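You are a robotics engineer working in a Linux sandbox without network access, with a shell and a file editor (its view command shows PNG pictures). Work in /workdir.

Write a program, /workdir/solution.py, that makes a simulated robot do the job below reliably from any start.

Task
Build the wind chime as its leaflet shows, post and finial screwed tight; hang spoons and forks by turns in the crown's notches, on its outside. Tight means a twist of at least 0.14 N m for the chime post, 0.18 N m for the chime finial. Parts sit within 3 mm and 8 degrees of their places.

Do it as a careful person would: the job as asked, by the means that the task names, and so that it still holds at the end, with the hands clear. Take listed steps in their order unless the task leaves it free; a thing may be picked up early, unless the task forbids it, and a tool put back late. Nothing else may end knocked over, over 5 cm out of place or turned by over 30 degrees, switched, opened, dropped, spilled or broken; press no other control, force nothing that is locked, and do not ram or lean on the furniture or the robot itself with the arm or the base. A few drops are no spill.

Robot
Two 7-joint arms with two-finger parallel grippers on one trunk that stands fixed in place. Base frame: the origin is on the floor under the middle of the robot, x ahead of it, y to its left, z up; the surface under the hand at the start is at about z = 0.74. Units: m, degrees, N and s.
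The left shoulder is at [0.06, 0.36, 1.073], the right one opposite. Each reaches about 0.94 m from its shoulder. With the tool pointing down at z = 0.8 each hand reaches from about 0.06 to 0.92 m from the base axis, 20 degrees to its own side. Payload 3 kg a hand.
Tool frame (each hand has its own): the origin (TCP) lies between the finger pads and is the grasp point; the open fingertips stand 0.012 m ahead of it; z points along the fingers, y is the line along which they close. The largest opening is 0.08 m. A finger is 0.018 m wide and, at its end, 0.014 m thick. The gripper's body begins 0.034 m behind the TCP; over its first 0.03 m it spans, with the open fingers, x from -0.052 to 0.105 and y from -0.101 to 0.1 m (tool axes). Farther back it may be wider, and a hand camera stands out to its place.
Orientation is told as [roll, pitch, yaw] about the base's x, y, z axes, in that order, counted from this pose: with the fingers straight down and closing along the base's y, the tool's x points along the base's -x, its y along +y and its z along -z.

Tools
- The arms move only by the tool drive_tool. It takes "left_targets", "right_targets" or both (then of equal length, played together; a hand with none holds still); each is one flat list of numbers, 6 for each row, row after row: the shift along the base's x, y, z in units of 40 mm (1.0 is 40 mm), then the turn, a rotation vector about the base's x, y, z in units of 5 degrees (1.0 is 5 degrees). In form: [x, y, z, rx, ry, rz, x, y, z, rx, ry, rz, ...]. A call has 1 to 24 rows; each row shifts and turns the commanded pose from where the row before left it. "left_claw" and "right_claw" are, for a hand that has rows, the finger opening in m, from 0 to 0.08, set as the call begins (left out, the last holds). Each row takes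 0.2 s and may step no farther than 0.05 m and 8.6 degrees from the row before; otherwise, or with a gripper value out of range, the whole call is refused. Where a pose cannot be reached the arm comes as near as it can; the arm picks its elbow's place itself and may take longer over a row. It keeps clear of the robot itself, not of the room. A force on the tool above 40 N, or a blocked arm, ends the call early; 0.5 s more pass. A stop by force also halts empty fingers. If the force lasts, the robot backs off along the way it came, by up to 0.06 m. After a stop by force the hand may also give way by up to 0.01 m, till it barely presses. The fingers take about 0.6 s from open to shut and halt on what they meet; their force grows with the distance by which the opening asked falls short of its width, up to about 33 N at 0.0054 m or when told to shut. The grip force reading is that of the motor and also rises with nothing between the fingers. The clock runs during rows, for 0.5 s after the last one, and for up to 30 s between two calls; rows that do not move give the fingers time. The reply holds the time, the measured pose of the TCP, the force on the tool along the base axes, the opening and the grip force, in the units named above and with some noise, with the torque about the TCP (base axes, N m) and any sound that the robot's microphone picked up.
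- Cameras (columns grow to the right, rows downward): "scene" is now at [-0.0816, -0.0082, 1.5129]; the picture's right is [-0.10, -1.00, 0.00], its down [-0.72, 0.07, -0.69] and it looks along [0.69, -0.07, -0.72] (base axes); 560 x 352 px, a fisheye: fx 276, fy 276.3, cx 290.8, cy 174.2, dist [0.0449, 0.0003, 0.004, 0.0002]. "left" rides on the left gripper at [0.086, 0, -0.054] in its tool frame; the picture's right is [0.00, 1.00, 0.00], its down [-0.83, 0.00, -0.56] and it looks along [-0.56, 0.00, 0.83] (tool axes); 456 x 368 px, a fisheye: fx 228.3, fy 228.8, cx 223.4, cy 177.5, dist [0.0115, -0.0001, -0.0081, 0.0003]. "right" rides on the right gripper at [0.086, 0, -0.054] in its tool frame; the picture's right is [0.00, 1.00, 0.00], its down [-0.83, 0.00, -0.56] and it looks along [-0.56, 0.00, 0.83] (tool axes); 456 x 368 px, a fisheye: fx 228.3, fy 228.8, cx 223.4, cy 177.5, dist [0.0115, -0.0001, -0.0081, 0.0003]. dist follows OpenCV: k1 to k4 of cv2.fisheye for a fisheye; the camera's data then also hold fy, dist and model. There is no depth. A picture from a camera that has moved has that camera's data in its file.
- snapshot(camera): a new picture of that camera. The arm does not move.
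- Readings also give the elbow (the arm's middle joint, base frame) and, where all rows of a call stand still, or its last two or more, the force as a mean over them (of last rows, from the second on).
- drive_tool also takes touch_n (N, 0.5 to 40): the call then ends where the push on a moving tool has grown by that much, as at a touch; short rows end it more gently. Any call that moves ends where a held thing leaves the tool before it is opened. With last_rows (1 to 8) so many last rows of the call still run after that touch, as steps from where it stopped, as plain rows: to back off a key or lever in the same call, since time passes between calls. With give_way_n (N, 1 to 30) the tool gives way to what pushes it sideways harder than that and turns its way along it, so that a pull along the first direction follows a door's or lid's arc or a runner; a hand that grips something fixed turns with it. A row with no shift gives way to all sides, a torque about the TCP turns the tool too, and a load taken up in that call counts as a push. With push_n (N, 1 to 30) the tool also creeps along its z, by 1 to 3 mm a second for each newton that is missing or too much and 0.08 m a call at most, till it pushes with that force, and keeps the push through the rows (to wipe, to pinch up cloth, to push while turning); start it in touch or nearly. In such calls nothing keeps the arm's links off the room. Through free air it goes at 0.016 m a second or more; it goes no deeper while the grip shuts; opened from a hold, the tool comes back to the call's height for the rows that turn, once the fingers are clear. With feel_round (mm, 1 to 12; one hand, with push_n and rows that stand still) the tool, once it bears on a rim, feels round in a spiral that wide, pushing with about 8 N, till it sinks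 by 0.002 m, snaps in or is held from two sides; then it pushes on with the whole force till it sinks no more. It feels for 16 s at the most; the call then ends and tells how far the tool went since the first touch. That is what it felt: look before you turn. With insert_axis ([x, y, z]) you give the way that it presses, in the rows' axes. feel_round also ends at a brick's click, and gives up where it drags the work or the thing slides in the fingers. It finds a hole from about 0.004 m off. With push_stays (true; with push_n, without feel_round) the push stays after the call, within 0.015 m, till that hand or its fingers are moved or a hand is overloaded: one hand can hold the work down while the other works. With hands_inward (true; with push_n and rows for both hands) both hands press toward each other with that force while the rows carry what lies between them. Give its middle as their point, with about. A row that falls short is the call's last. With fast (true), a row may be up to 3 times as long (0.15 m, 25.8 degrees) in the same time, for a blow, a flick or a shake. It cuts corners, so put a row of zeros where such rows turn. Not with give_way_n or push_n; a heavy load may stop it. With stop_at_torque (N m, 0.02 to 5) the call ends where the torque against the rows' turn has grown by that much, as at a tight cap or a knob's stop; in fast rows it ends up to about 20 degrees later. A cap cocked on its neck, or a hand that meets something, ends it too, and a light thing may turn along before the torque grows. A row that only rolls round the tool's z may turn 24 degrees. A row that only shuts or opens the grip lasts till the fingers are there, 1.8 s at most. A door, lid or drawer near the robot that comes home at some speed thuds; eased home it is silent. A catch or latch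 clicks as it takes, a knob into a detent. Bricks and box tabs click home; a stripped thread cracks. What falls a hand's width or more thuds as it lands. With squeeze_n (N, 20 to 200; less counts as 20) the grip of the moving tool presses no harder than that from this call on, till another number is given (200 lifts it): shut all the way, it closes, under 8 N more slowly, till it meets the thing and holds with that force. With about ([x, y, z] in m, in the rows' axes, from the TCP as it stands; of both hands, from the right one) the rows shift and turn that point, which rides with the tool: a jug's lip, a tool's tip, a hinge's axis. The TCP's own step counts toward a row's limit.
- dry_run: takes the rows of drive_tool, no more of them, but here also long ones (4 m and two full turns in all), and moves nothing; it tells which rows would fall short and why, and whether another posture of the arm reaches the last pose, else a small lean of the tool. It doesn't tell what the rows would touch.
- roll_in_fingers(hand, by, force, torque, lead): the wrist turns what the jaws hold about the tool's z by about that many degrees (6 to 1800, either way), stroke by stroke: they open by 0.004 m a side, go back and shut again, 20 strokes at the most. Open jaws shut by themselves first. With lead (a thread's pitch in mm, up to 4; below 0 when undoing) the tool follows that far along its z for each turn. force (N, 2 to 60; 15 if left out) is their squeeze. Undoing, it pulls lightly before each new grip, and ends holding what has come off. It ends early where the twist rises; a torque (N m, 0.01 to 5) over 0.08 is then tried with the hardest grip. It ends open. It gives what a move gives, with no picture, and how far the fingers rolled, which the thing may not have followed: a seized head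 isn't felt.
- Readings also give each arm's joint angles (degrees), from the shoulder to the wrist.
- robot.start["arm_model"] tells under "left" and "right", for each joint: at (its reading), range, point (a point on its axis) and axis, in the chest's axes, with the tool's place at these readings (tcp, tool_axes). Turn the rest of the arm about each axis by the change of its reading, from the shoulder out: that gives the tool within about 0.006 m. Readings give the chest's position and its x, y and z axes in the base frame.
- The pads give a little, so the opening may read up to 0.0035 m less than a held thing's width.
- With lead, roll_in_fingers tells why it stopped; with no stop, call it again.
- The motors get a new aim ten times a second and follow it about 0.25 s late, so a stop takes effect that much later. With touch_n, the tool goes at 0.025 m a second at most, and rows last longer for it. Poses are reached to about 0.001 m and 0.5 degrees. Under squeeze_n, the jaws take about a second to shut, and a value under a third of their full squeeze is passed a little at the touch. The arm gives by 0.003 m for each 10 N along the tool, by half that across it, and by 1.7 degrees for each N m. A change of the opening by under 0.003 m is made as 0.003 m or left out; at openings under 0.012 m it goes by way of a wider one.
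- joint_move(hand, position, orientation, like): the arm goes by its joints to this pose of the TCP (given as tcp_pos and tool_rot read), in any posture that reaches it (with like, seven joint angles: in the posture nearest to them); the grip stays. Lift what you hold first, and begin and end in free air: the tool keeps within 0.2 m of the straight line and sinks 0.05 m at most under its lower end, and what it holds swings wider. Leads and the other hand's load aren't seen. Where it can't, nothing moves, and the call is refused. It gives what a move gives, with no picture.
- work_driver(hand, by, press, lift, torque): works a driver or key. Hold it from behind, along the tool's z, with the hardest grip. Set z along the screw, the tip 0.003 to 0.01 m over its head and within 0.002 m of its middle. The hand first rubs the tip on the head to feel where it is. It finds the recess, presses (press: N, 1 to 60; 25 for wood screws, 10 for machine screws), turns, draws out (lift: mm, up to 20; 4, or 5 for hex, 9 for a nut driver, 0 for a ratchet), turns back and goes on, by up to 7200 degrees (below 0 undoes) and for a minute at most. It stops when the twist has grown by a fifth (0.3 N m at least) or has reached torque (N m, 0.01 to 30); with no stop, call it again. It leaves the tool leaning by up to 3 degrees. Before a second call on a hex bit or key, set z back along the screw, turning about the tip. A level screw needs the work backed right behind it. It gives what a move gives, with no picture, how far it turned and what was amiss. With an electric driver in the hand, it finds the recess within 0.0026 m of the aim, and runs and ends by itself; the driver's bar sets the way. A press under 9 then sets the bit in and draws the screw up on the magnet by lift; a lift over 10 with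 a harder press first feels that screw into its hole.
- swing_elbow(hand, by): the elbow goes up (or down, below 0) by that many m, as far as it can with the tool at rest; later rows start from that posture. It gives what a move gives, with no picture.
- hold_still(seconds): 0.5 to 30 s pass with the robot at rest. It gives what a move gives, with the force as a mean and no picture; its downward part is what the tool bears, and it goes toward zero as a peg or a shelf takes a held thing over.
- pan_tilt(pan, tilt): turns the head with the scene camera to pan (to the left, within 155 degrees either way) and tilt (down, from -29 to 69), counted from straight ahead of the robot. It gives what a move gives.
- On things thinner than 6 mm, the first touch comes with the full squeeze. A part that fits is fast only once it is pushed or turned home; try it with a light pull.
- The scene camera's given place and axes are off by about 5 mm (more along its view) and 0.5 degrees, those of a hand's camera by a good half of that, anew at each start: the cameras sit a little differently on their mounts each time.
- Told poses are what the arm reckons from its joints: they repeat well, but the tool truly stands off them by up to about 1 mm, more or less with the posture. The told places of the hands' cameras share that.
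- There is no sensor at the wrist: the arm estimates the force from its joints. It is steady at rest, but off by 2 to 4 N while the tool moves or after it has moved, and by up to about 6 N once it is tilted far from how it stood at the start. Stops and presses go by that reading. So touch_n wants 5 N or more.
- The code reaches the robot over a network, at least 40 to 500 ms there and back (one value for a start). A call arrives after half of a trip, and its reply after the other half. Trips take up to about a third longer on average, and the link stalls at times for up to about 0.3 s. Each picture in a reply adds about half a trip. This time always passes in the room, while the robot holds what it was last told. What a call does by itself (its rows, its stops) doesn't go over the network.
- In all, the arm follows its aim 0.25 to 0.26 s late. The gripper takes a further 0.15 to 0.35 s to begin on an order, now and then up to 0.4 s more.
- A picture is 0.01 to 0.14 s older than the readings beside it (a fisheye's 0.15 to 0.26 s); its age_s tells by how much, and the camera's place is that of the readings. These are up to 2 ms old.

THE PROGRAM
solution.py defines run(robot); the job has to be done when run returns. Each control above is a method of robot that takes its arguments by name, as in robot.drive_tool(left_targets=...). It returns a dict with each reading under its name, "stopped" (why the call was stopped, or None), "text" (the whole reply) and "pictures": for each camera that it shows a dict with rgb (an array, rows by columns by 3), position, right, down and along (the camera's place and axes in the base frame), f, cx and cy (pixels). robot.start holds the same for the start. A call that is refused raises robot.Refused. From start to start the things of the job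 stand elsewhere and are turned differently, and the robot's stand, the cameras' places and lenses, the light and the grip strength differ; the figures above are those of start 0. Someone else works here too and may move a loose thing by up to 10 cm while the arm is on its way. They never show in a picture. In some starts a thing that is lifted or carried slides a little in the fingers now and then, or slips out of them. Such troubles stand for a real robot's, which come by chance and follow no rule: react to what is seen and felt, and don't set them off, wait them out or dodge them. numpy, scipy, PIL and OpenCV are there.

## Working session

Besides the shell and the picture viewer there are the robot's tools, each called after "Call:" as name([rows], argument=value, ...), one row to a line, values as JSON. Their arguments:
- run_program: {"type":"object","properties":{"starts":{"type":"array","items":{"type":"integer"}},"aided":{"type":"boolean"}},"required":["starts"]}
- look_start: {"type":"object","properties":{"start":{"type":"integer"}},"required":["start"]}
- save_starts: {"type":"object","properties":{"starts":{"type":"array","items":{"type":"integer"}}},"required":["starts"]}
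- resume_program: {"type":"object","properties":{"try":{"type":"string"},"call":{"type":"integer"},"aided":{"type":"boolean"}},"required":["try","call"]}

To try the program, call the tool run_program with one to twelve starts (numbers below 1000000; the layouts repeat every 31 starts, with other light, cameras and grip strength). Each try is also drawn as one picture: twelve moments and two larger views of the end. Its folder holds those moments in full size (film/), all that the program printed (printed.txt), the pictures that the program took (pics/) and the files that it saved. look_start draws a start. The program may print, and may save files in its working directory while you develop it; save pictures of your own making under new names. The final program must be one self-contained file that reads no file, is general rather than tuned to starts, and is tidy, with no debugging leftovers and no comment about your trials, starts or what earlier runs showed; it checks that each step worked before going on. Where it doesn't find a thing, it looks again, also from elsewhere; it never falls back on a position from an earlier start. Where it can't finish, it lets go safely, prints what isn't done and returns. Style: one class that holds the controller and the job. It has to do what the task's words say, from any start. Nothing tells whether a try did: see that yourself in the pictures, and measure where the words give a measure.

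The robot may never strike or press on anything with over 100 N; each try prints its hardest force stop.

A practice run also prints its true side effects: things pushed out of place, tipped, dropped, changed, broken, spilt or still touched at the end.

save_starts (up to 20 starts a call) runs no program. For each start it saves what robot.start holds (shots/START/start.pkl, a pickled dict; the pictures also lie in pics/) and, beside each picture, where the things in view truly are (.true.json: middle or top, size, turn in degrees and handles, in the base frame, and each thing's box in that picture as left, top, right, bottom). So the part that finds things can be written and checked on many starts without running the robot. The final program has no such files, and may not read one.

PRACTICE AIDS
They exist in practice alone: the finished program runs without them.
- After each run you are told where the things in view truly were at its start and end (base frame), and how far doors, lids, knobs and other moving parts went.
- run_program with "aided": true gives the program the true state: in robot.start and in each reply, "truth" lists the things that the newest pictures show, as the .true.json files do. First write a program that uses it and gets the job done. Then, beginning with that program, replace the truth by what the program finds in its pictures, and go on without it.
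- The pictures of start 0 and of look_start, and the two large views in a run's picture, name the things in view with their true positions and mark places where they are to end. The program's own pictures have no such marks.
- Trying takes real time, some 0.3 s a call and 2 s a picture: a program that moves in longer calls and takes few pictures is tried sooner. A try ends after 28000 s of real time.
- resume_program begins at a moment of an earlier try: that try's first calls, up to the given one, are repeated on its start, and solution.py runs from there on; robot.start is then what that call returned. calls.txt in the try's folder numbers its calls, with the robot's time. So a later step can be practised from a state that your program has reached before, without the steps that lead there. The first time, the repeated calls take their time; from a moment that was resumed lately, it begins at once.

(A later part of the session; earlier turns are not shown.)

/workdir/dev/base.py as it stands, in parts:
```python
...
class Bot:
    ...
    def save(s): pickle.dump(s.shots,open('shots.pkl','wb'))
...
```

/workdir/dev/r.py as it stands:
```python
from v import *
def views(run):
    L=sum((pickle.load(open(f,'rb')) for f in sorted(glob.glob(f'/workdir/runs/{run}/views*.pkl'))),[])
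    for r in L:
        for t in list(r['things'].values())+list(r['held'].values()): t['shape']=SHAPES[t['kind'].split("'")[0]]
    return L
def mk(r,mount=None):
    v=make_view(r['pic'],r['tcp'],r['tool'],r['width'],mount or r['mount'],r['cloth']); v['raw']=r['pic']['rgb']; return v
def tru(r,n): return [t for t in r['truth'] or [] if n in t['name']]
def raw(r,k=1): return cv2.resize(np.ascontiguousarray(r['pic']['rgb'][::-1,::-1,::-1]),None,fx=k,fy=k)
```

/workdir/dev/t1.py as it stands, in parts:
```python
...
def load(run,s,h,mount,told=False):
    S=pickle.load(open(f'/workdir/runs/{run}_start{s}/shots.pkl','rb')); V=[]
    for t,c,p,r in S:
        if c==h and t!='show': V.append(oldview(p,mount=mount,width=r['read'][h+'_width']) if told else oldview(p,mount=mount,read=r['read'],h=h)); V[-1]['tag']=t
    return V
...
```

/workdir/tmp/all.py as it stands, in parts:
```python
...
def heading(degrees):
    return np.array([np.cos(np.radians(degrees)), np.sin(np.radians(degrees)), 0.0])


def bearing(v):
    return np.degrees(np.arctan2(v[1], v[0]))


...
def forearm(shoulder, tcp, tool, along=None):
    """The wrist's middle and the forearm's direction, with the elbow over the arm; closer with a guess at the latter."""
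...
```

```bash
cd /workdir; cat src/a_head.py src/b_see.py | head -c 29000
```

```text
"""Builds the wind chime of the leaflet and hangs its spoons and forks."""
import collections
import contextlib
import itertools

import cv2
import numpy as np
from scipy import linalg, ndimage, spatial
from scipy.spatial.transform import Rotation

MM = 0.001
TABLE = 0.74
GRID = 0.004
UP = np.array([0.0, 0.0, 1.0])
FINGERS_DOWN = np.diag([-1.0, 1.0, -1.0])


# ---------------------------------------------------------------- geometry

def unit(v):
    return v / (np.linalg.norm(v, axis=-1, keepdims=True) + 1e-12)


def turn(axis, degrees):
    return cv2.Rodrigues(np.asarray(axis, float) * np.radians(degrees))[0]


def rotation_vector(matrix):
    return Rotation.from_matrix(matrix).as_rotvec(degrees=True)


def heading(degrees):
    return np.array([np.cos(np.radians(degrees)), np.sin(np.radians(degrees)), 0.0])


def bearing(v):
    return np.degrees(np.arctan2(v[1], v[0]))


def wrap(degrees, period=360):
    return (degrees + period / 2) % period - period / 2


def at_height(point, z):
    return np.array([point[0], point[1], z])


def apart(a, b):
    return float(np.hypot(a[0] - b[0], a[1] - b[1]))


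def stance(yaw=0.0, lean=0.0):
    """Tool axes with the camera looking toward `yaw` and the fingers leaning that way."""
    return turn(UP, yaw) @ turn([0, 1, 0], -lean) @ FINGERS_DOWN


# ---------------------------------------------------------------- pictures

def make_view(picture, tcp, tool, width, mount, cloth=None):
    view = {key: picture[key] for key in ("f", "fy", "cx", "cy", "dist")}
    view["rgb"] = cv2.GaussianBlur(picture["rgb"].astype(np.float32), (0, 0), 0.6)
    view.update(tcp=tcp, tool=tool, width=width, colours={})
    view["cloth"] = cloth_colour(view).astype(np.float32) if cloth is None else cloth
    return mount_view(view, mount)


def mount_view(view, mount):
    view["eye"] = view["tcp"] + view["tool"] @ mount[0]
    view["axes"] = mount[1] @ view["tool"].T
    return view


def project(view, points):
    x, y, z = np.moveaxis((points - view["eye"]) @ view["axes"].T, -1, 0)
    r = np.hypot(x, y) + 1e-12
    t = np.arctan2(r, z)
    k, s = view["dist"], np.minimum(t, 1.3) ** 2
    scale = t * (1 + s * (k[0] + s * (k[1] + s * (k[2] + s * k[3])))) / r
    return np.stack([view["cx"] + view["f"] * x * scale, view["cy"] + view["fy"] * y * scale], -1)


def sample(image, pixels):
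    """Interpolates a picture at an array of pixels with two leading axes."""
    pixels = pixels.astype(np.float32)
    return cv2.remap(image, pixels[..., 0], pixels[..., 1], cv2.INTER_LINEAR,
                     borderMode=cv2.BORDER_REPLICATE)


def in_sight(view, points):
    """Tells which points are in the picture and not behind the camera's own hand."""
    u, v = np.moveaxis(project(view, points), -1, 0)
    rows, columns = view["rgb"].shape[:2]
    seen = (u > 4) & (u < columns - 5) & (v > 4) & (v < rows - 5)
    seen &= np.hypot(u - view["cx"], v - view["cy"]) < view["f"]
    eye = (view["eye"] - view["tcp"]) @ view["tool"]
    ray = (points - view["eye"]) @ view["tool"]
    for x in (0.0105, 0.0, -0.0105):
        share = (x - eye[0]) / np.minimum(ray[..., 0], -1e-6)
        y = np.abs(eye[1] + share * ray[..., 1]) - view["width"] / 2
        z = eye[2] + share * ray[..., 2]
        rise = np.clip(-0.007 - z, 0, 1)
        finger = (z < 0.0135) & (y > -0.001 + 0.6 * rise) & (y < 0.016 + np.clip(0.005 - z, 0, 0.018))
        seen &= ~((share < 1) & (finger | (z < -0.027)))
    return seen


# ---------------------------------------------------------------- outlines

def lathe_outline(profile, eye, step):
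    """Points and tangents of the creases and contours that `eye` sees of a turned body."""
    r, z = profile.T
    along = unit(np.diff(profile, axis=0))
    normal = np.stack([along[:, 1], -along[:, 0]], 1)
    reach, side = np.hypot(eye[0], eye[1]) + 1e-9, np.arctan2(eye[1], eye[0])
    offset = normal[:, 1] * (eye[2] - z[:-1]) - normal[:, 0] * r[:-1]
    points, tangents = [], []
    for i in range(1, len(r) - 1):
        angle = np.linspace(-np.pi, np.pi, max(10, int(2 * np.pi * r[i] / step)), endpoint=False)
        front = normal[i - 1:i + 1, :1] * reach * np.cos(angle) + offset[i - 1:i + 1, None] > 0
        sharp = along[i - 1] @ along[i] < 0.75
        angle = side + angle[front.any(0) if sharp else front[0] != front[1]]
        cos, sin = np.cos(angle), np.sin(angle)
        points.append(np.stack([r[i] * cos, r[i] * sin, np.full_like(cos, z[i])], 1))
        tangents.append(np.stack([-sin, cos, 0 * cos], 1))
    for i in np.flatnonzero(np.abs(offset) < normal[:, 0] * reach * np.sign(normal[:, 0])):
        count = int(np.linalg.norm(profile[i + 1] - profile[i]) / step + 0.5)
        rz = profile[i] + np.outer((np.arange(count) + 0.5) / max(count, 1), profile[i + 1] - profile[i])
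        for sign in (-1, 1) if along[i, 1] > 0 else ():
            angle = side + sign * np.arccos(-offset[i] / (normal[i, 0] * reach))
            spread = np.array([[np.cos(angle), np.sin(angle), 0], [0, 0, 1]])
            points.append(rz @ spread)
            tangents.append(np.tile(along[i] @ spread, (count, 1)))
    points, tangents = np.vstack(points), np.vstack(tangents)
    clear = ~behind_lathe(profile, points, eye)
    return points[clear], tangents[clear]


def behind_lathe(profile, points, eye):
    top = np.argmax(profile[:, 1])
    r, z = profile[1:top + 1].T
    z = np.maximum.accumulate(z) + np.arange(top) * 1e-7
    steps = np.geomspace(0.001, 0.15, 28)[:, None, None]
    path = points + steps * unit(eye - points)
    radius = np.interp(path[..., 2], z, r, left=0, right=0)
    return (np.hypot(path[..., 0], path[..., 1]) < radius - 0.0004).any(0)


def hidden_by(thing, points, eye):
    """Tells which points lie behind a turned body, or in line with its rim."""
    shape = thing["shape"]
    points, eye = ((place - thing["place"]) @ thing["axes"] for place in (points, eye))
    rim = along_wires(shape.get("wires", np.zeros((0, 4, 3))), 0.008)[0] * (1, 1, 0) + 0.007 * UP - eye
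    in_line = unit(points - eye) @ unit(rim).T > np.cos(0.008 / np.linalg.norm(rim, axis=1))
    return behind_lathe(shape["profile"], points, eye) | in_line.any(1)


def along_wires(wires, step):
    """Evenly spaced points and their tangents on straight edges."""
    span = wires[:, 1] - wires[:, 0]
    count = np.maximum(np.linalg.norm(span, axis=1) // step, 1).astype(int)
    index = np.repeat(np.arange(len(wires)), count)
    share = (np.arange(len(index)) - (np.cumsum(count) - count)[index] + 0.5) / count[index]
    return wires[index, 0] + share[:, None] * span[index], unit(span)[index]


def outline(view, thing):
    """The edges of a thing that a view should show: points, pixels and unit normals."""
    shape, place, axes = thing["shape"], thing["place"], thing["axes"]
    eye = (view["eye"] - place) @ axes
    step = max(2.5 * np.linalg.norm(eye) / view["f"], 0.0008)
    wires = shape.get("wires", np.zeros((0, 4, 3)))
    front = (wires[:, 2:] * (eye - wires[:, :1])).sum(-1) > 0
    points, tangents = along_wires(wires[front[:, 0] != front[:, 1]], step)
    if "profile" in shape:
        clear = ~behind_lathe(shape["profile"], points, eye)
        more = lathe_outline(shape["profile"], eye, step)
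        points, tangents = np.vstack([points[clear], more[0]]), np.vstack([tangents[clear], more[1]])
    points, tangents = place + points @ axes.T, tangents @ axes.T
    seen = in_sight(view, points)
    for other in thing.get("behind", []) + view.get("behind", []):
        seen &= ~hidden_by(other, points, view["eye"])
    points, tangents = points[seen], tangents[seen]
    pixels = project(view, points)
    return points, pixels, unit(project(view, points + 1e-4 * tangents) - pixels) @ [[0, 1], [-1, 0]]


def edge_strength(view, pixels, normals, offsets):
    """Colour contrast across each edge point, at the given offsets along its normal."""
    across = pixels[:, None] + offsets[:, None] * normals[:, None]
    half, aside = 0.6 * normals[:, None], normals[:, None] @ [[0, 0.8], [-0.8, 0]]
    a, b = (sample(view["rgb"], across + s * half + aside) + sample(view["rgb"], across + s * half - aside)
            for s in (-1, 1))
    return np.linalg.norm(a - b, axis=-1) / np.sqrt(np.linalg.norm(a + b, axis=-1) + 60)


def edge_pull(view, thing, reach):
    """For each edge point: its place, pixels per metre across it, offset to the edge, weight."""
    points, pixels, normals = outline(view, thing)
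    if len(points) < 3:
        return np.zeros((0, 3)), np.zeros((0, 3)), np.zeros(0), np.zeros(0)
    offsets = np.arange(-np.ceil(reach * 2) - 2, np.ceil(reach * 2) + 3) / 2
    strength = edge_strength(view, pixels, normals, offsets)
    left, middle, right = strength[:, :-2], strength[:, 1:-1], strength[:, 2:]
    peak = (middle >= left) & (middle > right)
    where = offsets[1:-1] + 0.25 * (right - left) / np.maximum(2 * middle - left - right, 1e-6)
    merit = peak * middle / (middle + 0.8) * np.clip(1 - (where / (reach + 0.5)) ** 2, 0, 1) ** 2
    best = np.arange(len(points)), merit.argmax(1)
    gain = np.stack([((project(view, points + 1e-4 * e) - pixels) * normals).sum(1) for e in np.eye(3)], 1)
    return points, gain * 1e4, np.where(merit[best] > 0, where[best], 0), merit[best]


def slack_of(shift, rise, tilt=0.0, spin=0.0):
    """How far a thing may be off, in mm and degrees, as columns of shifts and turns along the base axes."""
    return np.diag([shift * MM, shift * MM, rise * MM, *np.radians([tilt, tilt, spin])])


def fit(views, things, reaches, mount=None):
    """Moves the things within their slack, and the camera's mount if given, till their outlines lie on the edges."""
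    slack = linalg.block_diag(*[thing["slack"] for thing in things], slack_of(4, 4, 0.5, 0.5) * bool(mount))
    moved = np.zeros(len(slack))
    for reach in reaches:
        matrix, target = np.eye(len(slack)), -moved
        for k, thing in enumerate(things):
            merits = []
            for view in views:
                points, gain, offset, merit = edge_pull(view, thing, reach)
                rows = np.zeros((len(points), len(slack)))
                rows[:, 6 * k:6 * k + 6] = np.c_[gain, np.cross(points - thing["place"], gain)]
                rows[:, -6:] = -np.c_[gain @ view["tool"], np.cross(points - view["eye"], gain) @ view["tool"]]
                rows = rows @ slack
                weight = merit * 150 / (len(points) + 50)
                matrix += rows.T @ (rows * weight[:, None])
                target = target + rows.T @ (weight * offset)
                merits.append(merit)
            merits = np.concatenate(merits)
            thing["support"] = float(merits.sum() / max(len(merits), 15))
        change = np.linalg.solve(matrix, target)
        moved += change
        change = (slack @ change).reshape(-1, 2, 3)
        for thing, (shift, spin) in zip(things, change):
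            thing["place"] = thing["place"] + shift
            thing["axes"] = cv2.Rodrigues(spin)[0] @ thing["axes"]
        if mount:
            mount[:] = mount[0] + change[-1, 0], mount[1] @ cv2.Rodrigues(change[-1, 1])[0].T
            for view in views:
                mount_view(view, mount)


# ---------------------------------------------------------------- searching

def colour_map(view, colour):
    """How much each pixel looks like one of the job's materials, from 0 to 1."""
    if colour not in view["colours"]:
        red, green, blue = np.moveaxis(np.log(view["rgb"] + 4) - view["cloth"], -1, 0)
        u, v = red - green, blue - green
        margins = {
            "cloth": [0.11 - np.abs(u), 0.13 - np.abs(v), green + 0.9],
            "wood": [u - 0.14, 0.46 - u, -0.11 - v, v + 0.45, green],
            "teal": [-0.2 - u],
            "copper": [u + 0.33 * v - 0.33],
            "brass": [-0.2 - v - 0.8 * u, -0.25 - v],
            "silver": [u + v - 0.08, 0.36 - u, u + 0.1, green + 0.3],
            "iron": [u + v - 0.08, 0.36 - u, u, 0.05 - green],
        }[colour]
        view["colours"][colour] = np.clip(0.5 + np.min(margins, axis=0) / 0.08, 0, 1).astype(np.float32)
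    return view["colours"][colour]


def cloth_colour(view):
    """The logarithm of the green table top's colour, to judge the other colours by."""
    logs = np.log(view["rgb"] + 4).reshape(-1, 3)
    u, v = logs[:, 0] - logs[:, 1], logs[:, 2] - logs[:, 1]
    green = (np.abs(u + 0.02) < 0.18) & (np.abs(v + 0.2) < 0.2) & (u + v < -0.11) & (logs[:, 1] > 3.6)
    return np.median(logs[green], axis=0) if green.sum() > 500 else np.log([95, 95, 78])


def ground_grid(low, high, step):
    x, y = (np.arange(a, b + step / 2, step) for a, b in zip(low, high))
    return np.stack(np.meshgrid(x, y, [0.0], indexing="ij"), -1)[:, :, 0]


def level_at(grid, levels, points):
    """Interpolates levels that are given on a grid of the table at other points."""
    return ndimage.map_coordinates(levels, np.moveaxis((points[..., :2] - grid[0, 0, :2]) / GRID, -1, 0), order=1)


def colour_plan(views, colour, points):
    """Sums over the views how much a grid of points has the colour, and how often it is seen."""
    seen = [in_sight(view, points).astype(np.float32) for view in views]
    shown = [sample(colour_map(view, colour), project(view, points)) for view in views]
    return np.sum(np.multiply(seen, shown), axis=0), np.sum(seen, axis=0)


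def peaks(score, size, count):
    found = np.argwhere((score == ndimage.maximum_filter(score, size)) & (score > 0.12))
    return sorted(map(tuple, found), key=lambda index: -score[index])[:count]


def round_candidates(views, shape, low, high, count):
    """Places between two corners where the colours lie as a round part's would."""
    step, border = 0.003, 0.1
    grid = ground_grid(np.subtract(low, border), np.add(high, border), step)
    radius = np.hypot(*np.mgrid[-32:33, -32:33]) * step / MM
    score = 0
    for z, *rings in shape["rings"]:
        total, seen = colour_plan(views, shape["colour"], grid + (TABLE + 0.004 + z * MM) * UP)
        for inner, outer, weight in rings:
            kernel = ((radius >= inner) & (radius <= outer)).astype(np.float32)
            kernel /= kernel.sum()
            score = score + weight * cv2.filter2D(total, -1, kernel) / (cv2.filter2D(seen, -1, kernel) + 0.3)
    score = score * ((grid[..., :2] >= low) & (grid[..., :2] <= high)).all(-1) / len(shape["rings"])
    return [(grid[index], score[index]) for index in peaks(score, 9, count)]


def oblong_candidates(views, shape, low, high, count):
    """Places and headings at which an oblong of the shape's size and colour lies."""
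    step, border = 0.004, 0.22
    grid = ground_grid(np.subtract(low, border), np.add(high, border), step) + (TABLE + 0.009) * UP
    total, seen = colour_plan(views, shape["colour"], grid)
    if shape["colour"] == "wood":
        total = (total - colour_plan(views, "cloth", grid)[0]) / 2
    offsets = np.moveaxis(np.mgrid[-55:56, -55:56], 0, -1) * step
    yaws, scores = np.arange(-90, 90, 3.0), []
    for yaw in yaws:
        beyond = (np.abs(offsets @ turn(UP, yaw)[:2, :2]) - shape["half"]).max(-1)
        inner, outer = (np.abs(beyond + middle) < 0.01 for middle in (0.01, -0.01))
        scores.append(cv2.filter2D(total / (seen + 0.3), -1, inner / inner.sum() - outer / outer.sum()))
    score = np.max(scores, axis=0) * ((grid[..., :2] >= low) & (grid[..., :2] <= high)).all(-1)
    best = np.argmax(scores, axis=0)
    return [(at_height(grid[index], TABLE), yaws[best[index]], score[index]) for index in peaks(score, 13, count)]


def hues(view, points):
    """The colours at points, in a measure that makes little of shade."""
    logs = np.log(sample(view["rgb"], project(view, points)) + 8)
    return logs - 0.6 * logs.mean(-1, keepdims=True)


def stands_out(middle, one, other):
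    """How much a colour differs from those on both sides of it, from 0 to 1."""
    to_one, to_other, across = (np.linalg.norm(step, axis=-1) for step in (middle - one, middle - other, one - other))
    return np.clip((np.minimum(to_one, to_other) - across / 2) / 0.15, 0, 1)


def streak_candidates(views, grid, count):
    """Places on a grid, and headings, at which lies something as long and thin as a spoon, of whatever colour."""
    step = grid[1, 0, 0] - grid[0, 0, 0]
    plans = [(hues(view, grid), in_sight(view, grid)) for view in views]
    seen = np.sum([sight for _, sight in plans], axis=0, dtype=float)
    offsets = np.moveaxis(np.mgrid[-25:26, -25:26], 0, -1) * step
    yaws, scores = np.arange(-90, 90, 5.0), []
    for yaw in yaws:
        aside = np.round(0.016 * heading(yaw + 90)[:2] / step).astype(int)
        total = sum(sight * stands_out(plan, np.roll(plan, aside, (0, 1)), np.roll(plan, -aside, (0, 1)))
                    for plan, sight in plans)
        line = (np.abs(offsets @ turn(UP, yaw)[:2, :2]) < (0.068, 0.004)).all(-1)
        scores.append(cv2.filter2D(total / (seen + 0.3), -1, line / line.sum(), borderType=cv2.BORDER_CONSTANT))
    return [(grid[index], yaws[np.argmax(scores, axis=0)[index]]) for index in peaks(np.max(scores, axis=0), 15, count)]


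# ---------------------------------------------------------------- silhouettes

CELL, CELLS = 0.0007, 96


def colour_window(view, colour, middle):
    """A square facing the camera round a point: the eye, the axes, where it has the colour, where it is seen."""
    along = unit(middle - view["eye"])
    across = unit(np.cross(view["axes"][1], along))
    axes = np.array([across, np.cross(along, across), along])
    cells = middle + (np.stack(np.meshgrid(*[np.arange(CELLS)] * 2), -1) - CELLS / 2) * CELL @ axes[:2]
    mask = sample(colour_map(view, colour), project(view, cells)) > 0.5
    mask = ndimage.binary_opening(ndimage.binary_fill_holes(ndimage.binary_closing(mask, iterations=3)), iterations=2)
    return view["eye"], axes * [[1], [1], [CELL / np.linalg.norm(middle - view["eye"])]], mask, in_sight(view, cells)


def rings_of(thing):
    angle = np.linspace(0, 2 * np.pi, 16, endpoint=False)
    r, z = thing["shape"]["profile"][1:, :, None].transpose(1, 0, 2)
    r = r - CELL / 2
    return thing["place"] + np.stack([r * np.cos(angle), r * np.sin(angle), z + 0 * angle], -1) @ thing["axes"].T


def overlap(windows, thing):
    """The share of a turned body's silhouettes and the windows' coloured patches that they have in common."""
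    rings, common, total = rings_of(thing), 0, 200
    for eye, axes, mask, seen in windows:
        local = (rings - eye) @ axes.T
        cells = ((local[..., :2] / local[..., 2:] + CELLS / 2) * 16).astype(np.int32)
        shadow = np.zeros((CELLS, CELLS), np.uint8)
        for pair in zip(cells, cells[1:]):
            cv2.fillConvexPoly(shadow, cv2.convexHull(np.vstack(pair)), 1, shift=4)
        common += np.count_nonzero(shadow & mask & seen)
        total += np.count_nonzero((shadow | mask) & seen)
    return common / total


def rested(thing, pose, floor):
    """The finial on a floor, from the place of its knurl's middle and its axis's bearing and tilt."""
    axes = turn(UP, pose[2]) @ turn([0, 1, 0], pose[3])
    thing = dict(thing, place=at_height(pose, 0) - KNURL * axes[:, 2], axes=axes, pose=np.array(pose))
    return dict(thing, place=thing["place"] + (floor - rings_of(thing)[:4, :, 2].min()) * UP)


def finial_pose(views, thing, floor, anew):
    """Fits the finial, whose glints mislead an outline, by its silhouette; `anew` tries all ways it may rest."""
    middle = thing["place"] + KNURL * thing["axes"][:, 2]
    windows = [colour_window(view, "brass", middle) for view in views]
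    ways = [(0, 0), *itertools.product(range(0, 360, 30), TILTS["finial"])] if anew else [thing["pose"][2:]]
    things = [rested(thing, (*middle[:2], *way), floor) for way in ways]
    for step, count in ((3, 6), (1.5, 3), (0.7, 2), (0.3, 1)):
        for thing in things:
            best, before = overlap(windows, thing), -1
            steps = step * np.diag([MM, MM, 4, 0])[:3 if thing["pose"][3] else 2]
            while best > before + 0.002:
                before = best
                for change in np.vstack([steps, -steps]):
                    trial = rested(thing, thing["pose"] + change, floor)
                    merit = overlap(windows, trial)
                    if merit > best:
                        best = merit
                        thing.update(trial)
            thing["support"] = best ** 2
        things.sort(key=lambda other: -other["support"])
        things = [other for k, other in enumerate(things) if k < count or not other["pose"][3]]
    return things[0]
```

```bash
cd /workdir; cat src/c_shapes.py src/d_room.py | head -c 29000
```

```text
# ---------------------------------------------------------------- the parts, in mm

def lathe(*profile, bore=False):
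    """A turned body from its radii and heights, bottom to top."""
    top = profile[-1][1]
    end = [(4, top), (4, top - 1)] if bore else [(0, top)]
    return np.array([(0, profile[0][1]), *profile, *end], float) * MM


def slab(corners, origin, first, second, thickness):
    """The edges of a flat polygon of some thickness: two ends and two face normals each."""
    first, second = np.array(first, float), np.array(second, float)
    face = np.cross(first, second)
    points = origin + np.array(corners, float) @ [first, second]
    sides = unit(np.cross(np.roll(points, -1, 0) - points, face))
    half, wires = face * thickness / 2, []
    for i, (a, b) in enumerate(zip(points, np.roll(points, -1, 0))):
        wires += [((a + s * half) * MM, (b + s * half) * MM, s * face, sides[i]) for s in (-1, 1)]
        if thickness > 5:
            wires.append(((a - half) * MM, (a + half) * MM, sides[i - 1], sides[i]))
    return np.array(wires)


def block(middle, size):
    x, y = size[0] / 2, size[1] / 2
    return slab([(-x, -y), (x, -y), (x, y), (-x, y)], np.array(middle), (1, 0, 0), (0, 1, 0), size[2])


def mirrored(half):
    return list(half) + [(-y, z) for y, z in reversed(half)]


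def crown_rim():
    """Eight notched sides; the x axis goes through a notch."""
    side = mirrored([(29, 0.5), (29, 13.7), (8.5, 13.7), (6, 8.2)])
    wires = np.vstack([slab(side, 70 * heading(a), heading(a + 90), UP, 2.5) for a in range(0, 360, 45)])
    return wires[np.abs(wires[:, 0, 2] - wires[:, 1, 2]) < 0.01]


def cutlery(lower):
    """A hanging spoon or fork from the top of its handle down; its hook points along x."""
    handle = [(2.4, -84), (2.8, -58), (4.2, -40), (6.5, -22), (7.4, -14), (7, -4), (4.5, 0)]
    wires = slab(mirrored(lower + handle), np.zeros(3), (0, 1, 0), UP, 2.3)
    wires[:, :2, 0] += np.interp(wires[:, :2, 2], [-0.084, -0.058], [0.008, 0])
    return wires


def rack():
    parts = [block((0, 0, 5), (150, 258, 10))]
    for x in (-40, 40):
        parts.append(slab(mirrored([(119, 120), (119, 132.5)]), np.array([x, 0, 0]), (0, 1, 0), UP, 2.5))
        parts += [block((x, y, 73), (16, 10, 126)) for y in (-124, 124)]
    return np.vstack(parts)


BALL = [(8, 0), (10.2, 2.5), (11.3, 5), (12, 10), (11.3, 15), (10.2, 17.3), (8, 19.6)]
SHAPES = {
    "foot": dict(profile=lathe((68, 0), (68, 5.5), (65, 8.5), (12, 22), (4, 22), (4, 34)), colour="iron",
                 rings=[(8, (10, 62, 1), (74, 86, -1))]),
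    "post": dict(profile=lathe((12.2, 0), (12.2, 28.5), (7.7, 35), (7.7, 50), (3.7, 50), (3.7, 233)), colour="brass",
                 rings=[(z, (0, 3.5, 1), (16, 24, -1)) for z in (20, 45, 90, 140, 190)], half=(0.1165, 0.004)),
    "disc": dict(profile=lathe((41.6, 0), (41.6, 3), (11.8, 3), (11.8, 15.8), bore=True), colour="copper",
                 rings=[(5, (0, 38, 1), (47, 58, -1))]),
    "tube": dict(profile=lathe((7.8, 0), (7.8, 70), bore=True), colour="copper",
                 rings=[(z, (0, 5, 1), (16, 24, -1)) for z in (12, 35, 60)], half=(0.035, 0.008)),
    "bead": dict(profile=lathe(*BALL, bore=True), colour="teal", rings=[(10, (0, 9, 1), (18, 26, -0.7))]),
    "crown": dict(profile=lathe((11.8, 0), (11.8, 18), bore=True), wires=crown_rim(), colour="copper",
                  rings=[(9, (67, 77, 1), (0, 10, 0.4), (84, 95, -1), (30, 58, -0.4))]),
    "dome": dict(profile=lathe((29.5, 0), (29.5, 1.2), (26.5, 7.5), (19.6, 12.8), (9.8, 15.5), (9.8, 26), bore=True),
                 colour="silver", rings=[(12, (0, 24, 1), (36, 46, -1))]),
    "finial": dict(profile=lathe((8.6, 0), (8.6, 3), (13, 4.6), (13, 14.6), (5, 17.5), (7.3, 24.5), (1.2, 33)),
                   colour="brass", rings=[(10, (0, 11, 1), (24, 32, -1))]),
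    "peg": dict(profile=lathe((3.5, 0), (3.5, 16))),
    "board": dict(wires=block((0, 0, 4), (300, 250, 8)), colour="wood", half=(0.15, 0.125)),
    "rack": dict(wires=rack(), colour="wood", half=(0.075, 0.129)),
    "spoon": dict(wires=cutlery([(4, -136), (10, -129), (13.5, -114), (10.5, -99), (3, -92)]), colour="silver",
                  half=(0.068, 0.005)),
    "fork": dict(wires=cutlery([(9.5, -136), (10.5, -116), (9.5, -100), (3, -91)]), colour="brass", half=(0.068, 0.005)),
}

# Height of the grasp point over a thing's base, and the thing's width there.
GRIPS = {"foot": (37.5, 8), "post": (210, 7.8), "disc": (20.5, 24), "tube": (63, 16), "bead": (13.5, 23.5),
         "crown": (20, 23), "dome": (29, 20), "finial": (11, 26), "spoon": (-6, 14), "fork": (-6, 14)}
# Other grasp points and widths: the bowl or the tines, and further places along a spoon or fork.
ENDS = {"spoon": (MM * np.array([8, 0, -114]), 0.027), "fork": (MM * np.array([8, 0, -116]), 0.021)}
PINCHES = [(MM * np.array([x, 0, z]), width * MM) for x, z, width in ((0, -16, 14), (0, -45, 8), (4, -70, 5))]
# Tilts at which a part may come to rest after a fall.
TILTS = {"disc": [22], "dome": [25], "crown": [9], "bead": [60, 90], "finial": [38, 90, 118]}
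# What goes on the post, with the height of its base over the foot's.
STACK = {"disc": 72, "tube": 88, "bead 1": 158, "crown": 178, "bead 2": 196, "dome": 216, "finial": 242}
SEATS = {"post": 22, **STACK}
STUD_TOP, POST_TOP = 0.034, 0.255
# How far the post's ledge lies under its tip, and the finial's knurl over its base.
LEDGE, KNURL = 0.0115, 0.01
# Places round a guess, a step apart, the nearest first.
LATTICE = sorted((a * heading(0) + b * heading(60) for a in range(-3, 4) for b in range(-3, 4) if abs(a + b) < 4),
                 key=lambda place: (round(place @ place), -place[0]))
# In the rack's axes: a place between two spoons at which its rail can be held, and the tops of the handles.
RAIL = MM * np.array([-40, 13.5, 134])
SLOTS = {f"{kind} {k + 1}": MM * np.array([x, y - 54 * k, 158])
         for kind, x, y in (("spoon", -44.5, 94.5), ("fork", 35.5, 67.5)) for k in range(4)}


# ---------------------------------------------------------------- things and the room round them

def new_thing(kind, place, yaw=0.0):
    return dict(kind=kind, shape=SHAPES[kind], place=np.array(place, float), axes=turn(UP, yaw), support=0.0)


def refit(views, thing, shift, rise, tilt=0.0, spin=0.0, reaches=(4, 3, 2, 2, 1.5, 1.5)):
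    """A copy of the thing fitted to the views, given how far off it may be (mm and degrees)."""
    thing = dict(thing, slack=slack_of(shift, rise, tilt, spin))
    fit(views, [thing], reaches)
    return thing


def best_fit(views, trials, last=(3, 2, 2)):
    """Fits several guesses at a thing, the better ones more closely, and gives the best."""
    for reaches, count in (((4, 3), 10), (last, 1)):
        for trial in trials:
            fit(views, [trial], reaches)
        trials = sorted(trials, key=lambda other: other["doubt"] - other["support"])[:count]
    return trials[0]


def relocate(views, thing, step, rise, tilt=0.0, spin=0.0, count=19, lifts=(0,), spins=(0,)):
    """Like refit, but from places some mm apart round about, since an outline may catch on the wrong edges."""
    return best_fit(views, [dict(thing, place=thing["place"] + MM * (step * way + lift * UP),
                                 axes=turn(UP, degrees) @ thing["axes"], slack=slack_of(step, rise, tilt, spin),
                                 doubt=0.02 * np.linalg.norm(way) + 0.002 * abs(degrees))
                            for way in LATTICE[:count] for lift in lifts for degrees in spins])


def resting_pose(views, thing, floor):
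    """A copy of a small or flat part fitted to close views, of all the ways in which it may rest on a floor."""
    if thing["kind"] == "finial":
        return dict(finial_pose(views, thing, floor, True), views=views, floor=floor)
    upright = tipped(thing, 0, 0, floor)
    others = [tipped(thing, *way, floor) for way in itertools.product(range(0, 360, 30), TILTS[thing["kind"]])]
    trials = [dict(guess, place=guess["place"] + MM * (3 * way + 1.5 * UP), slack=slack_of(3, 1.5, *looseness(guess)), doubt=0)
              for guess in others for way in LATTICE[:7]]
    return max(relocate(views, upright, 2, 1.5, *looseness(upright), lifts=(0, 2.5)), best_fit(views, trials),
               key=lambda other: other["support"] + 0.03 * stands(other))


def tint(view, thing):
    """How much of a turned body's place in a view has its colour."""
    points = surface(thing)
    points = points[~hidden_by(dict(thing, shape=dict(profile=thing["shape"]["profile"])), points, view["eye"])]
    inward = np.cross(np.cross(points - thing["place"], thing["axes"][:, 2]), thing["axes"][:, 2])
    total, seen = colour_plan([view], thing["shape"]["colour"], (points + 0.002 * unit(inward))[None])
    return total.sum() / (seen.sum() + 1)


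def held_pose(views, thing):
    """A copy of a held thing fitted to views, the first from the hand that holds it; it may have slid and pivoted."""
    tcp, closing, trials = views[0]["tcp"], views[0]["tool"][:, 1], []
    ahead, play = np.cross(closing, UP), 0 if thing["kind"] == "finial" else 2
    ways = list(itertools.product(range(-2, 11, 2), np.unique(play * np.arange(-9, 10)), [0]))
    if thing["kind"] in ENDS:
        ways += itertools.product((0, 3, 6), range(-12, 13, 4), (-10, -7, -4, 4, 7, 10))
    for slide, pivot, roll in ways:
        swing = turn(ahead, roll) @ turn(closing, pivot)
        place = tcp + swing @ (thing["place"] - tcp) - slide * MM * UP
        shifts = [np.r_[MM * way, 0, 0, 0] for way in (1.5 * UP, 0.2 * closing, 0.2 * ahead)]
        turns = [np.radians(np.r_[np.cross(axis, place - tcp), axis])
                 for axis in (play * closing, 0.6 * ahead, looseness(thing)[1] * UP)]
        trials.append(dict(thing, place=place, axes=swing @ thing["axes"], slack=np.transpose(shifts + turns),
                           doubt=0.004 * (abs(slide) + abs(pivot) + abs(roll))))
    return best_fit(views, trials, (3, 2, 1.5, 1.5))


def carried(held, tcp, tool):
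    """A thing that is known in the tool frame, in the base frame."""
    return dict(held, place=tcp + tool @ held["place"], axes=tool @ held["axes"])


def point_of(thing, height):
    return thing["place"] + height * thing["axes"][:, 2]


def grip_of(thing):
    """The grasp point in a thing's own axes and its width there: the usual ones, unless it has others for now."""
    height, width = GRIPS[thing["kind"]]
    return thing.get("grip", (height * MM * UP, width * MM))


def grasp_point(thing):
    return thing["place"] + thing["axes"] @ grip_of(thing)[0]


def opening_for(thing):
    return grip_of(thing)[1] + 0.016


def without(thing, *keys):
    return {key: value for key, value in thing.items() if key not in keys}


def stands(thing):
    return thing["axes"][2, 2] > 0.975


def radius_of(thing):
    return np.linalg.norm((surface(thing) - thing["place"]) @ thing["axes"][:, :2], axis=1).max()


def middle_of(thing):
    profile = thing["shape"].get("profile")
    return point_of(thing, -thing["shape"]["half"][0] if profile is None else profile[:, 1].max() / 2)


def tipped(thing, toward, degrees, floor):
    """An upright part tipped toward a heading about its middle, and resting on a floor."""
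    other = dict(thing, axes=turn(heading(toward + 90), degrees) @ turn(UP, bearing(thing["axes"][:, 0])))
    other["place"] = other["place"] + middle_of(thing) - middle_of(other)
    return dict(other, place=other["place"] + (floor - surface(other)[:, 2].min()) * UP)


def surface(thing):
    """Points all over a thing."""
    shape = thing["shape"]
    if "surface" not in shape:
        points = [along_wires(shape["wires"], 0.008)[0]] if "wires" in shape else []
        profile = shape.get("profile", [])
        for a, b in zip(profile[1:], profile[2:]):
            for r, z in np.linspace(a, b, int(np.linalg.norm(b - a) / 0.006) + 1, endpoint=False):
                angle = np.linspace(0, 2 * np.pi, int(r / MM) + 4, endpoint=False)
                points.append(np.stack([r * np.cos(angle), r * np.sin(angle), np.full_like(angle, z)], 1))
        shape["surface"] = np.vstack(points)
    return thing["place"] + shape["surface"] @ thing["axes"].T


def hand_boxes(width):
    """The spans along the tool's axes of boxes round one half of a hand and its wrist."""
    w = width / 2 / MM
    return MM * np.array([
        [(-9, 9), (w, w + 14), (5, 12)], [(-9, 9), (w, w + 24), (-5, 5)],
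        [(-11, 11), (w, w + 30), (-12, -5)], [(-11, 11), (w, w + 36), (-34, -12)],
        [(-24, 24), (0, 101), (-50, -34)], [(-32, 32), (0, 101), (-110, -50)],
        [(-52, -24), (0, 18), (-85, -41)], [(24, 96), (0, 20), (-85, -47)], [(96, 115), (0, 20), (-90, -60)],
        [(-55, 55), (0, 55), (-200, -110)], [(-90, 90), (0, 90), (-330, -200)]])


def forearm(shoulder, tcp, tool, along=None):
    """The wrist's middle and the forearm's direction, with the elbow over the arm; closer with a guess at the latter."""
    span = tcp - 0.207 * tool[:, 2] - shoulder
    along = span if along is None else along
    span = span - 0.088 * unit(along - (along @ tool[:, 2]) * tool[:, 2])
    length = np.linalg.norm(span)
    slope = 12 + np.degrees(np.arccos(min((length ** 2 + 0.393 ** 2 - 0.327 ** 2) / (2 * 0.393 * length), 1)))
    return shoulder + span, turn(heading(bearing(span) + 90), slope) @ span / length


def forearm_balls(shoulder, tcp, tool):
    """The middles of balls that fill the forearm, which bulges to the inner side of the wrist."""
    wrist, along = forearm(shoulder, tcp, tool, forearm(shoulder, tcp, tool)[1])
    back_and_aside = [(0, 0), (0, 40), (0, 75), (60, 65), (120, 50), (180, 30), (240, 0)]
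    return wrist - MM * np.dot(back_and_aside, [along, np.sign(shoulder[1]) * unit(np.cross(along, tool[:, 2]))])


def gap(boxes, tcp, tool, points):
    """The distance from a hand's boxes to the nearest point."""
    local = (points - tcp) @ tool
    local[:, 1] = np.abs(local[:, 1])
    local = local[((local > boxes[..., 0].min(0) - 0.03) & (local < boxes[..., 1].max(0) + 0.03)).all(1)]
    beyond = np.maximum(np.maximum(boxes[..., 0] - local[:, None], local[:, None] - boxes[..., 1]), 0)
    return float(np.sqrt((beyond ** 2).sum(-1).min(initial=0.03 ** 2)))


def corners(boxes, tcp, tool):
    local = np.array([boxes[:, [0, 1, 2], [x, 1, z]] * (1, y, 1) for x in (0, 1) for y in (-1, 1) for z in (0, 1)])
    return tcp + local.reshape(-1, 3) @ tool.T


def in_rack(rack, name):
    """A spoon or fork as it hangs on its rail."""
    return dict(new_thing(name.split()[0], rack["place"] + rack["axes"] @ SLOTS[name]), axes=rack["axes"])


def inside(plate, points):
    """How far points lie within the outline of the board or the rack."""
    local = (points - plate["place"]) @ plate["axes"]
    return (plate["shape"]["half"] - np.abs(local[..., :2])).min(-1)


def looseness(thing):
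    """How many degrees a loose thing's tilt and heading may be off from what was last seen."""
    if not stands(thing):
        return 4, 4
    return {"disc": (4, 0), "dome": (2, 0), "crown": (1, 6), "board": (0, 3), "rack": (0, 3),
            "post": (0.5, 0), "spoon": (2, 2), "fork": (2, 2)}.get(thing["kind"], (0, 0))


def upright_guesses(kind, place):
    return [new_thing(kind, place, yaw) for yaw in range(0, 45 if kind == "crown" else 1, 9)]


# ---------------------------------------------------------------- fallen spoons and forks

def toppled(kind, middle, toward, tilt, flip):
    """A spoon or fork whose top is tipped toward a heading, resting on a floor with its middle over a place."""
    axes = turn(UP, toward) @ turn([0, 1, 0], tilt) @ turn(UP, flip)
    piece = dict(new_thing(kind, middle + 0.068 * axes[:, 2]), axes=axes, fallen=True)
    return dict(piece, place=piece["place"] + (middle[2] - surface(piece)[:, 2].min()) * UP)


def leaning_guesses(kind, rack):
    """The ways in which a spoon or fork may stand on the rack's base against a rail or an end post."""
    for (x, side), tilt, flip in itertools.product(((-40, 1), (-40, -1), (40, 1)), (9, 15, 21, 27), (0, 180)):
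        piece = toppled(kind, 0.01 * UP, 90 - 90 * side, tilt, flip)
        points = surface(piece)
        front = (side * points[(points[:, 2] > 0.118) & (points[:, 2] < 0.134), 0]).max()
        for y in range(-130, 131, 5):
            place = piece["place"] + (x * MM - side * (front + (0.008 if abs(y) > 110 else 0.0012)), y * MM, 0)
            yield dict(piece, place=rack["place"] + rack["axes"] @ place, axes=rack["axes"] @ piece["axes"])


def lying_guesses(kind, place, yaw):
    """The ways in which a spoon or fork may lie about a place, along a heading."""
    rests = [*itertools.product((84, 91), (0, 180)), (90, 90), (90, -90), (62, 180), (73, 180)]
    for toward, rest, along, aside in itertools.product((yaw, yaw + 180), rests, (-16, -8, 0, 8, 16), (-3, 0, 3)):
        yield toppled(kind, place + MM * turn(UP, yaw) @ (along, aside, 0), toward, *rest)


def likeness(views, piece):
    """How well a fitted spoon or fork lies on edges, and stands out in colour from the ground on both sides."""
    heights = np.linspace(-130, -5, 26)
    middle = np.stack([np.interp(heights, [-84, -58], [8, 0]), 0 * heights, heights], 1)
    aside = np.outer(np.interp(heights, [-136, -114, -99, -90, -58, -22], [15, 18, 16, 8, 8, 12]), (0, 1, 0))
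    lines = piece["place"] + MM * np.array([middle, middle - aside, middle + aside]) @ piece["axes"].T
    shares = []
    for view in views:
        shares += list(stands_out(*hues(view, lines))[in_sight(view, lines).all(0)])
    return piece["support"] + 0.6 * sum(shares) / (len(shares) + 8)


def fallen_poses(views, guesses, known):
    """Fits guesses at a fallen spoon or fork, off the points of known things; gives the best for each of a few places."""
    known = spatial.cKDTree(known)
    for reaches, each, count in (((4, 3), 20, 70), ((4, 3, 2, 2), 1, 3)):
        pieces, guesses = [refit(views, guess, 3, 2, 4, 4, reaches) for guess in guesses], []
        for piece in pieces:
            piece["merit"] = likeness(views, piece) * (np.median(known.query(surface(piece))[0]) > 0.007)
        for piece in sorted(pieces, key=lambda other: -other["merit"]):
            if len(guesses) < count and sum(apart(middle_of(piece), middle_of(better)) < 0.03 for better in guesses) < each:
                guesses.append(piece)
    return guesses


def pinches(thing):
    """Any ways of getting the fingers round a fallen thing, the surest first: grip, opening and yaws."""
    if thing["kind"] not in ENDS:
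        middle = (middle_of(thing) - thing["place"]) @ thing["axes"]
        span = 2 * np.linalg.norm(surface(thing) - middle_of(thing), axis=1).max()
        yield (middle, span), min(span + 0.012, 0.08), range(-220, 241, 10)
        return
    yaw = attitude_along(thing)[0]
    for askew, (point, width) in itertools.product(range(0, 71, 10), [ENDS[thing["kind"]], *PINCHES]):
        opening = (width + 0.018 * np.sin(np.radians(askew))) / np.cos(np.radians(askew)) + 0.012
        if opening < 0.08 and askew < (25 if width > 0.02 else 90):
            yield (point, width), opening, [yaw + 180 * k + aside for k in range(-1, 4) for aside in {askew, -askew}]


def attitude_along(piece):
    """The yaw and lean of a hand that points down a spoon's or fork's handle, with its camera off the hook's side."""
    yaw, axis = bearing(piece["axes"][:, 1]) - 90, piece["axes"][:, 2]
    return yaw, np.degrees(np.arctan2(-axis @ heading(yaw), axis[2]))


def righting_lean(held):
    """The lean of a hand at which the thing that it holds stands upright."""
    return np.degrees(np.arctan2(-held["axes"][0, 2], -held["axes"][2, 2]))


def laying_lean(held, lean):
    """The lean at which a hand, now at some lean, sets down what it holds: standing if it can, else lying level."""
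    upright = righting_lean(held)
    if held["kind"] in ENDS:
        return np.clip(wrap(upright + 100, 180) - 10, -46, 26)
    if "grip" in held:
        return np.clip(lean, -46, 26)
    if abs(upright) > 30:
        return max(upright - np.sign(upright) * (94 if held["kind"] == "finial" else 90), -46)
    return upright
```

```bash
cd /workdir; python - <<E
import json,glob,re,numpy as np,os
fs=sorted(glob.glob('runs/050_start103/pics/*.json'),key=lambda f:int(os.path.basename(f).split('_')[0]))
print(len(fs), list(json.load(open(fs[5])).keys()))
o=[]
for f in fs:
    n=int(os.path.basename(f).split('_')[0]); d=json.load(open(f))
    o.append('%d%s(%.2f,%.2f,%.2f)'%(n,os.path.basename(f).split('_')[1][0],*d['position']))
print(' '.join(x for x in o if 490<int(re.match(r'\d+',x)[0])<680))
E
sed -n 560,604p runs/050_start103/calls.txt | awk '{printf "%s:%s%s ",$1,$2,substr($4,1,1)}'
```

```text
158 ['position', 'right', 'down', 'along', 'f', 'cx', 'cy', 'fy', 'dist', 'model', 'age_s']
491l(0.54,-0.11,1.09) 584l(0.54,-0.04,1.08) 587l(0.70,0.11,0.89) 589l(0.70,0.11,0.85) 591l(0.70,0.11,0.82) 600l(0.65,0.08,0.96) 603l(0.61,-0.02,1.09) 605l(0.54,-0.11,1.09) 606l(0.54,-0.11,1.09) 622l(0.54,-0.04,1.08) 626l(0.71,0.32,0.85) 628l(0.62,0.33,0.85) 630l(0.61,0.23,0.85) 635l(0.68,0.27,0.93) 645l(0.68,0.27,0.93) 656l(0.68,0.27,0.93) 658l(0.68,0.27,0.89) 660l(0.68,0.27,0.86) 670l(0.64,0.16,0.79) 674l(0.69,-0.02,1.01) 676l(0.58,-0.03,1.01) 677l(0.58,-0.03,1.01)
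560:941.4d 561:942.3d 562:943.3d 563:946.4d 564:947.4d 565:948.3d 566:949.3d 567:950.2d 568:953.4d 569:955.1d 570:956.9d 571:958.4d 572:960.1d 573:960.2s 574:964.3d 575:966.3d 576:966.3s 577:969.7d 578:969.8s 579:973.2d 580:973.2s 581:976.9d 582:982.3d 583:985.4d 584:988.7d 585:988.8s 586:990.9d 587:993.0d 588:998.5d 589:1000.5d 590:1002.8j 591:1004.5d 592:1010.0d 593:1012.0d 594:1015.4d 595:1015.5s 596:1017.5d 597:1019.5d 598:1024.9d 599:1026.8d 600:1029.2j 601:1030.9d 602:1036.3d 603:1038.2d 604:1042.6d 
```

View /workdir/runs/050_start103/film.png

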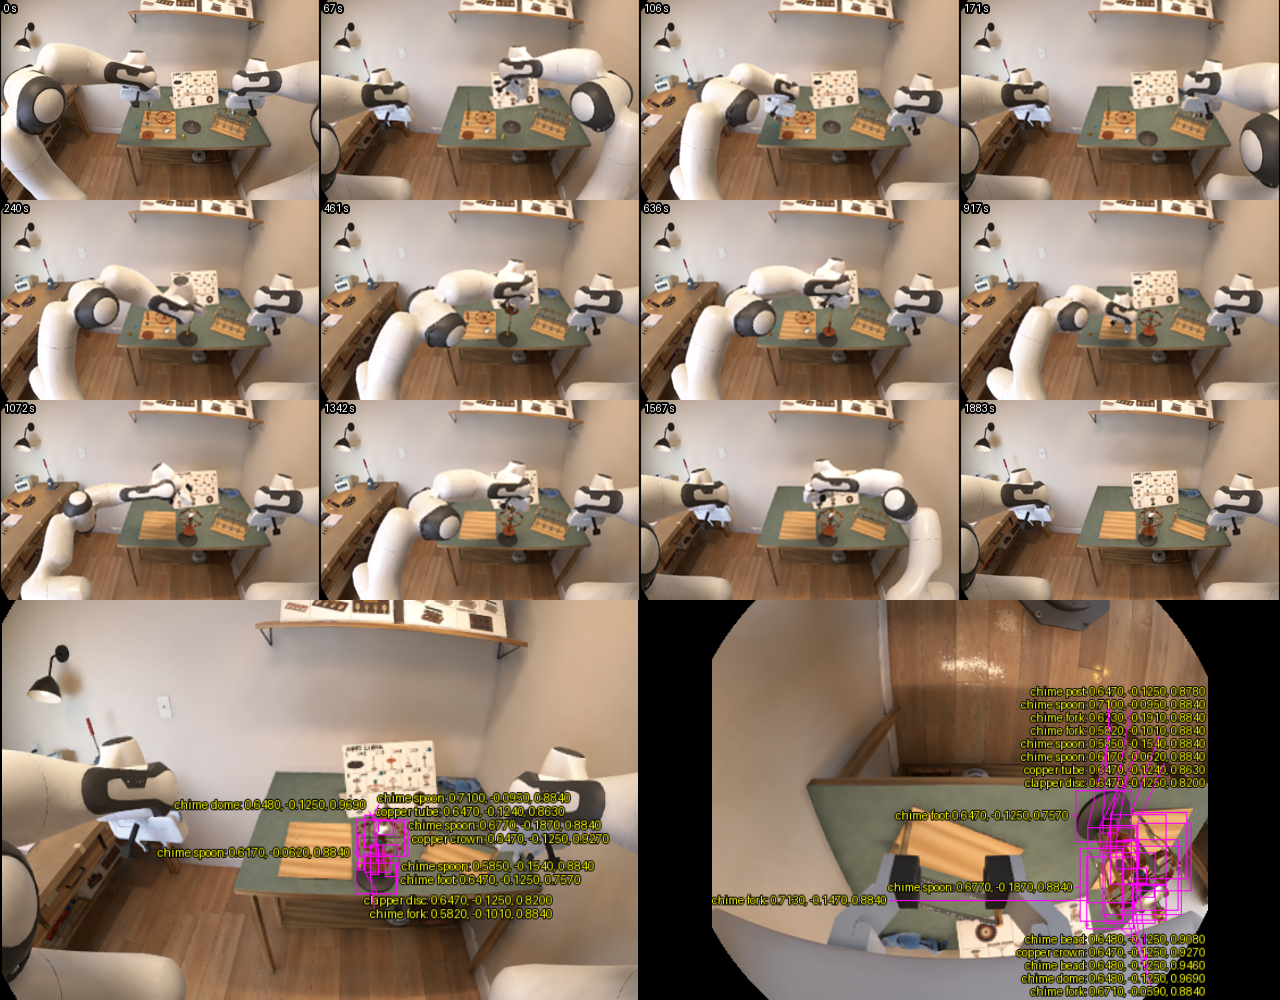

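```bash
cd /workdir/dev; python - <<E
from r import *
import json
for n in (635,645,656,658,660,670):
    d=json.load(open('/workdir/runs/050_start103/pics/%d_left.json'%n))
    M=np.array([[0,1,0],[-.83,0,-.56],[-.56,0,.83]]); A=np.array([d['right'],d['down'],d['along']])
    tool=(np.linalg.inv(M)@A).T; tcp=np.array(d['position'])-tool@[.086,0,-.054]
    yaw=bearing(tool[:,1])-90; lean=np.degrees(np.arctan2(tool[:,2]@heading(yaw),-tool[2,2]))
    sh=np.array([.06,.36,1.073]); w,al=forearm(sh,tcp,tool)
    print(n,tcp.round(3),round(yaw),round(lean),round(np.linalg.norm(w-sh),3),al.round(2),tool[:,2].round(2),round(np.degrees(np.arccos(al@tool[:,2]))))
E
cd ..; sed -n 572,612p runs/050_start103/calls.txt | awk '{printf "%s:%s%s ",$1,$2,substr($4,1,1)}'; cat dev/kin.py | head -40
python - <<E
from PIL import Image
o=Image.new('RGB',(456*3,368))
for i,n in enumerate((635,656,660)): o.paste(Image.open('/workdir/runs/050_start103/pics/%d_left.png'%n),(456*i,0))
o.save('/workdir/tmp/a.png')
E
```

```text
635 [0.659 0.276 0.833] -201 -46 0.426 [ 0.18 -0.02 -0.98] [ 0.66 -0.26 -0.7 ] 35
645 [0.659 0.276 0.834] -200 -45 0.426 [ 0.18 -0.02 -0.98] [ 0.66 -0.25 -0.7 ] 35
656 [0.658 0.276 0.832] -199 -46 0.426 [ 0.17 -0.02 -0.99] [ 0.68 -0.24 -0.69] 36
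658 [0.659 0.276 0.787] -199 -45 0.444 [ 0.11 -0.02 -0.99] [ 0.67 -0.23 -0.7 ] 39
660 [0.659 0.276 0.757] -199 -46 0.458 [ 0.07 -0.01 -1.  ] [ 0.68 -0.23 -0.69] 42
670 [0.652 0.066 0.807] -85 44 0.53 [ 0.43 -0.13 -0.9 ] [ 0.06 -0.7  -0.71] 41
572:960.1d 573:960.2s 574:964.3d 575:966.3d 576:966.3s 577:969.7d 578:969.8s 579:973.2d 580:973.2s 581:976.9d 582:982.3d 583:985.4d 584:988.7d 585:988.8s 586:990.9d 587:993.0d 588:998.5d 589:1000.5d 590:1002.8j 591:1004.5d 592:1010.0d 593:1012.0d 594:1015.4d 595:1015.5s 596:1017.5d 597:1019.5d 598:1024.9d 599:1026.8d 600:1029.2j 601:1030.9d 602:1036.3d 603:1038.2d 604:1042.6d 605:1042.7s 606:1043.9d 607:1043.9s 608:1045.9d 609:1046.0s 610:1047.0d 611:1048.0d 612:1048.9d import numpy as np,cv2
from scipy.spatial.transform import Rotation as Rot
def skew(a): return np.array([[0,-a[2],a[1]],[a[2],0,-a[0]],[-a[1],a[0],0]])
class Arm:
    def __init__(s,m,chest):
        s.at=np.array(m['at']); s.lo,s.hi=np.array(m['range']).T
        s.point=np.array(m['point'])+chest; s.axis=np.array(m['axis']); s.axis/=np.linalg.norm(s.axis,axis=1)[:,None]
        s.tcp=np.array(m['tcp'])+chest; s.tool=Rot.from_matrix(np.array(m['tool_axes']).T).as_matrix()
        s.K=np.array([skew(a) for a in s.axis]); s.KK=s.K@s.K
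    def fk(s,q):
        a=np.radians(q-s.at)[:,None,None]; Rs=np.eye(3)+np.sin(a)*s.K+(1-np.cos(a))*s.KK
        R=np.eye(3); t=np.zeros(3); P=np.empty((7,3)); A=np.empty((7,3))
        for i in range(7):
            P[i]=R@s.point[i]+t; A[i]=R@s.axis[i]; R=R@Rs[i]; t=P[i]-R@s.point[i]
        return R@s.tcp+t,R@s.tool,P,A
    def ik(s,p,R,q,margin=6):
        q=np.array(q,float)
        for _ in range(60):
            a,B,P,A=s.fk(q); e=np.r_[p-a,0.3*cv2.Rodrigues(R@B.T)[0][:,0]]
            if e@e<1e-7: return q
            J=np.vstack([np.cross(A,a-P).T,0.3*A.T])
            g=J.T@e; J[:,((q<=s.lo+margin)&(g<0))|((q>=s.hi-margin)&(g>0))]=0
            d=np.degrees(J.T@np.linalg.solve(J@J.T+2e-4*np.eye(6),e))
            q=np.clip(q+d*min(1,15/np.abs(d).max()),s.lo+margin,s.hi-margin)
        return None
def aim(az,tilt,flip=False):
    R=rpy(0,-tilt,az)
    return R@np.diag([-1.,-1,1]) if flip else R
```

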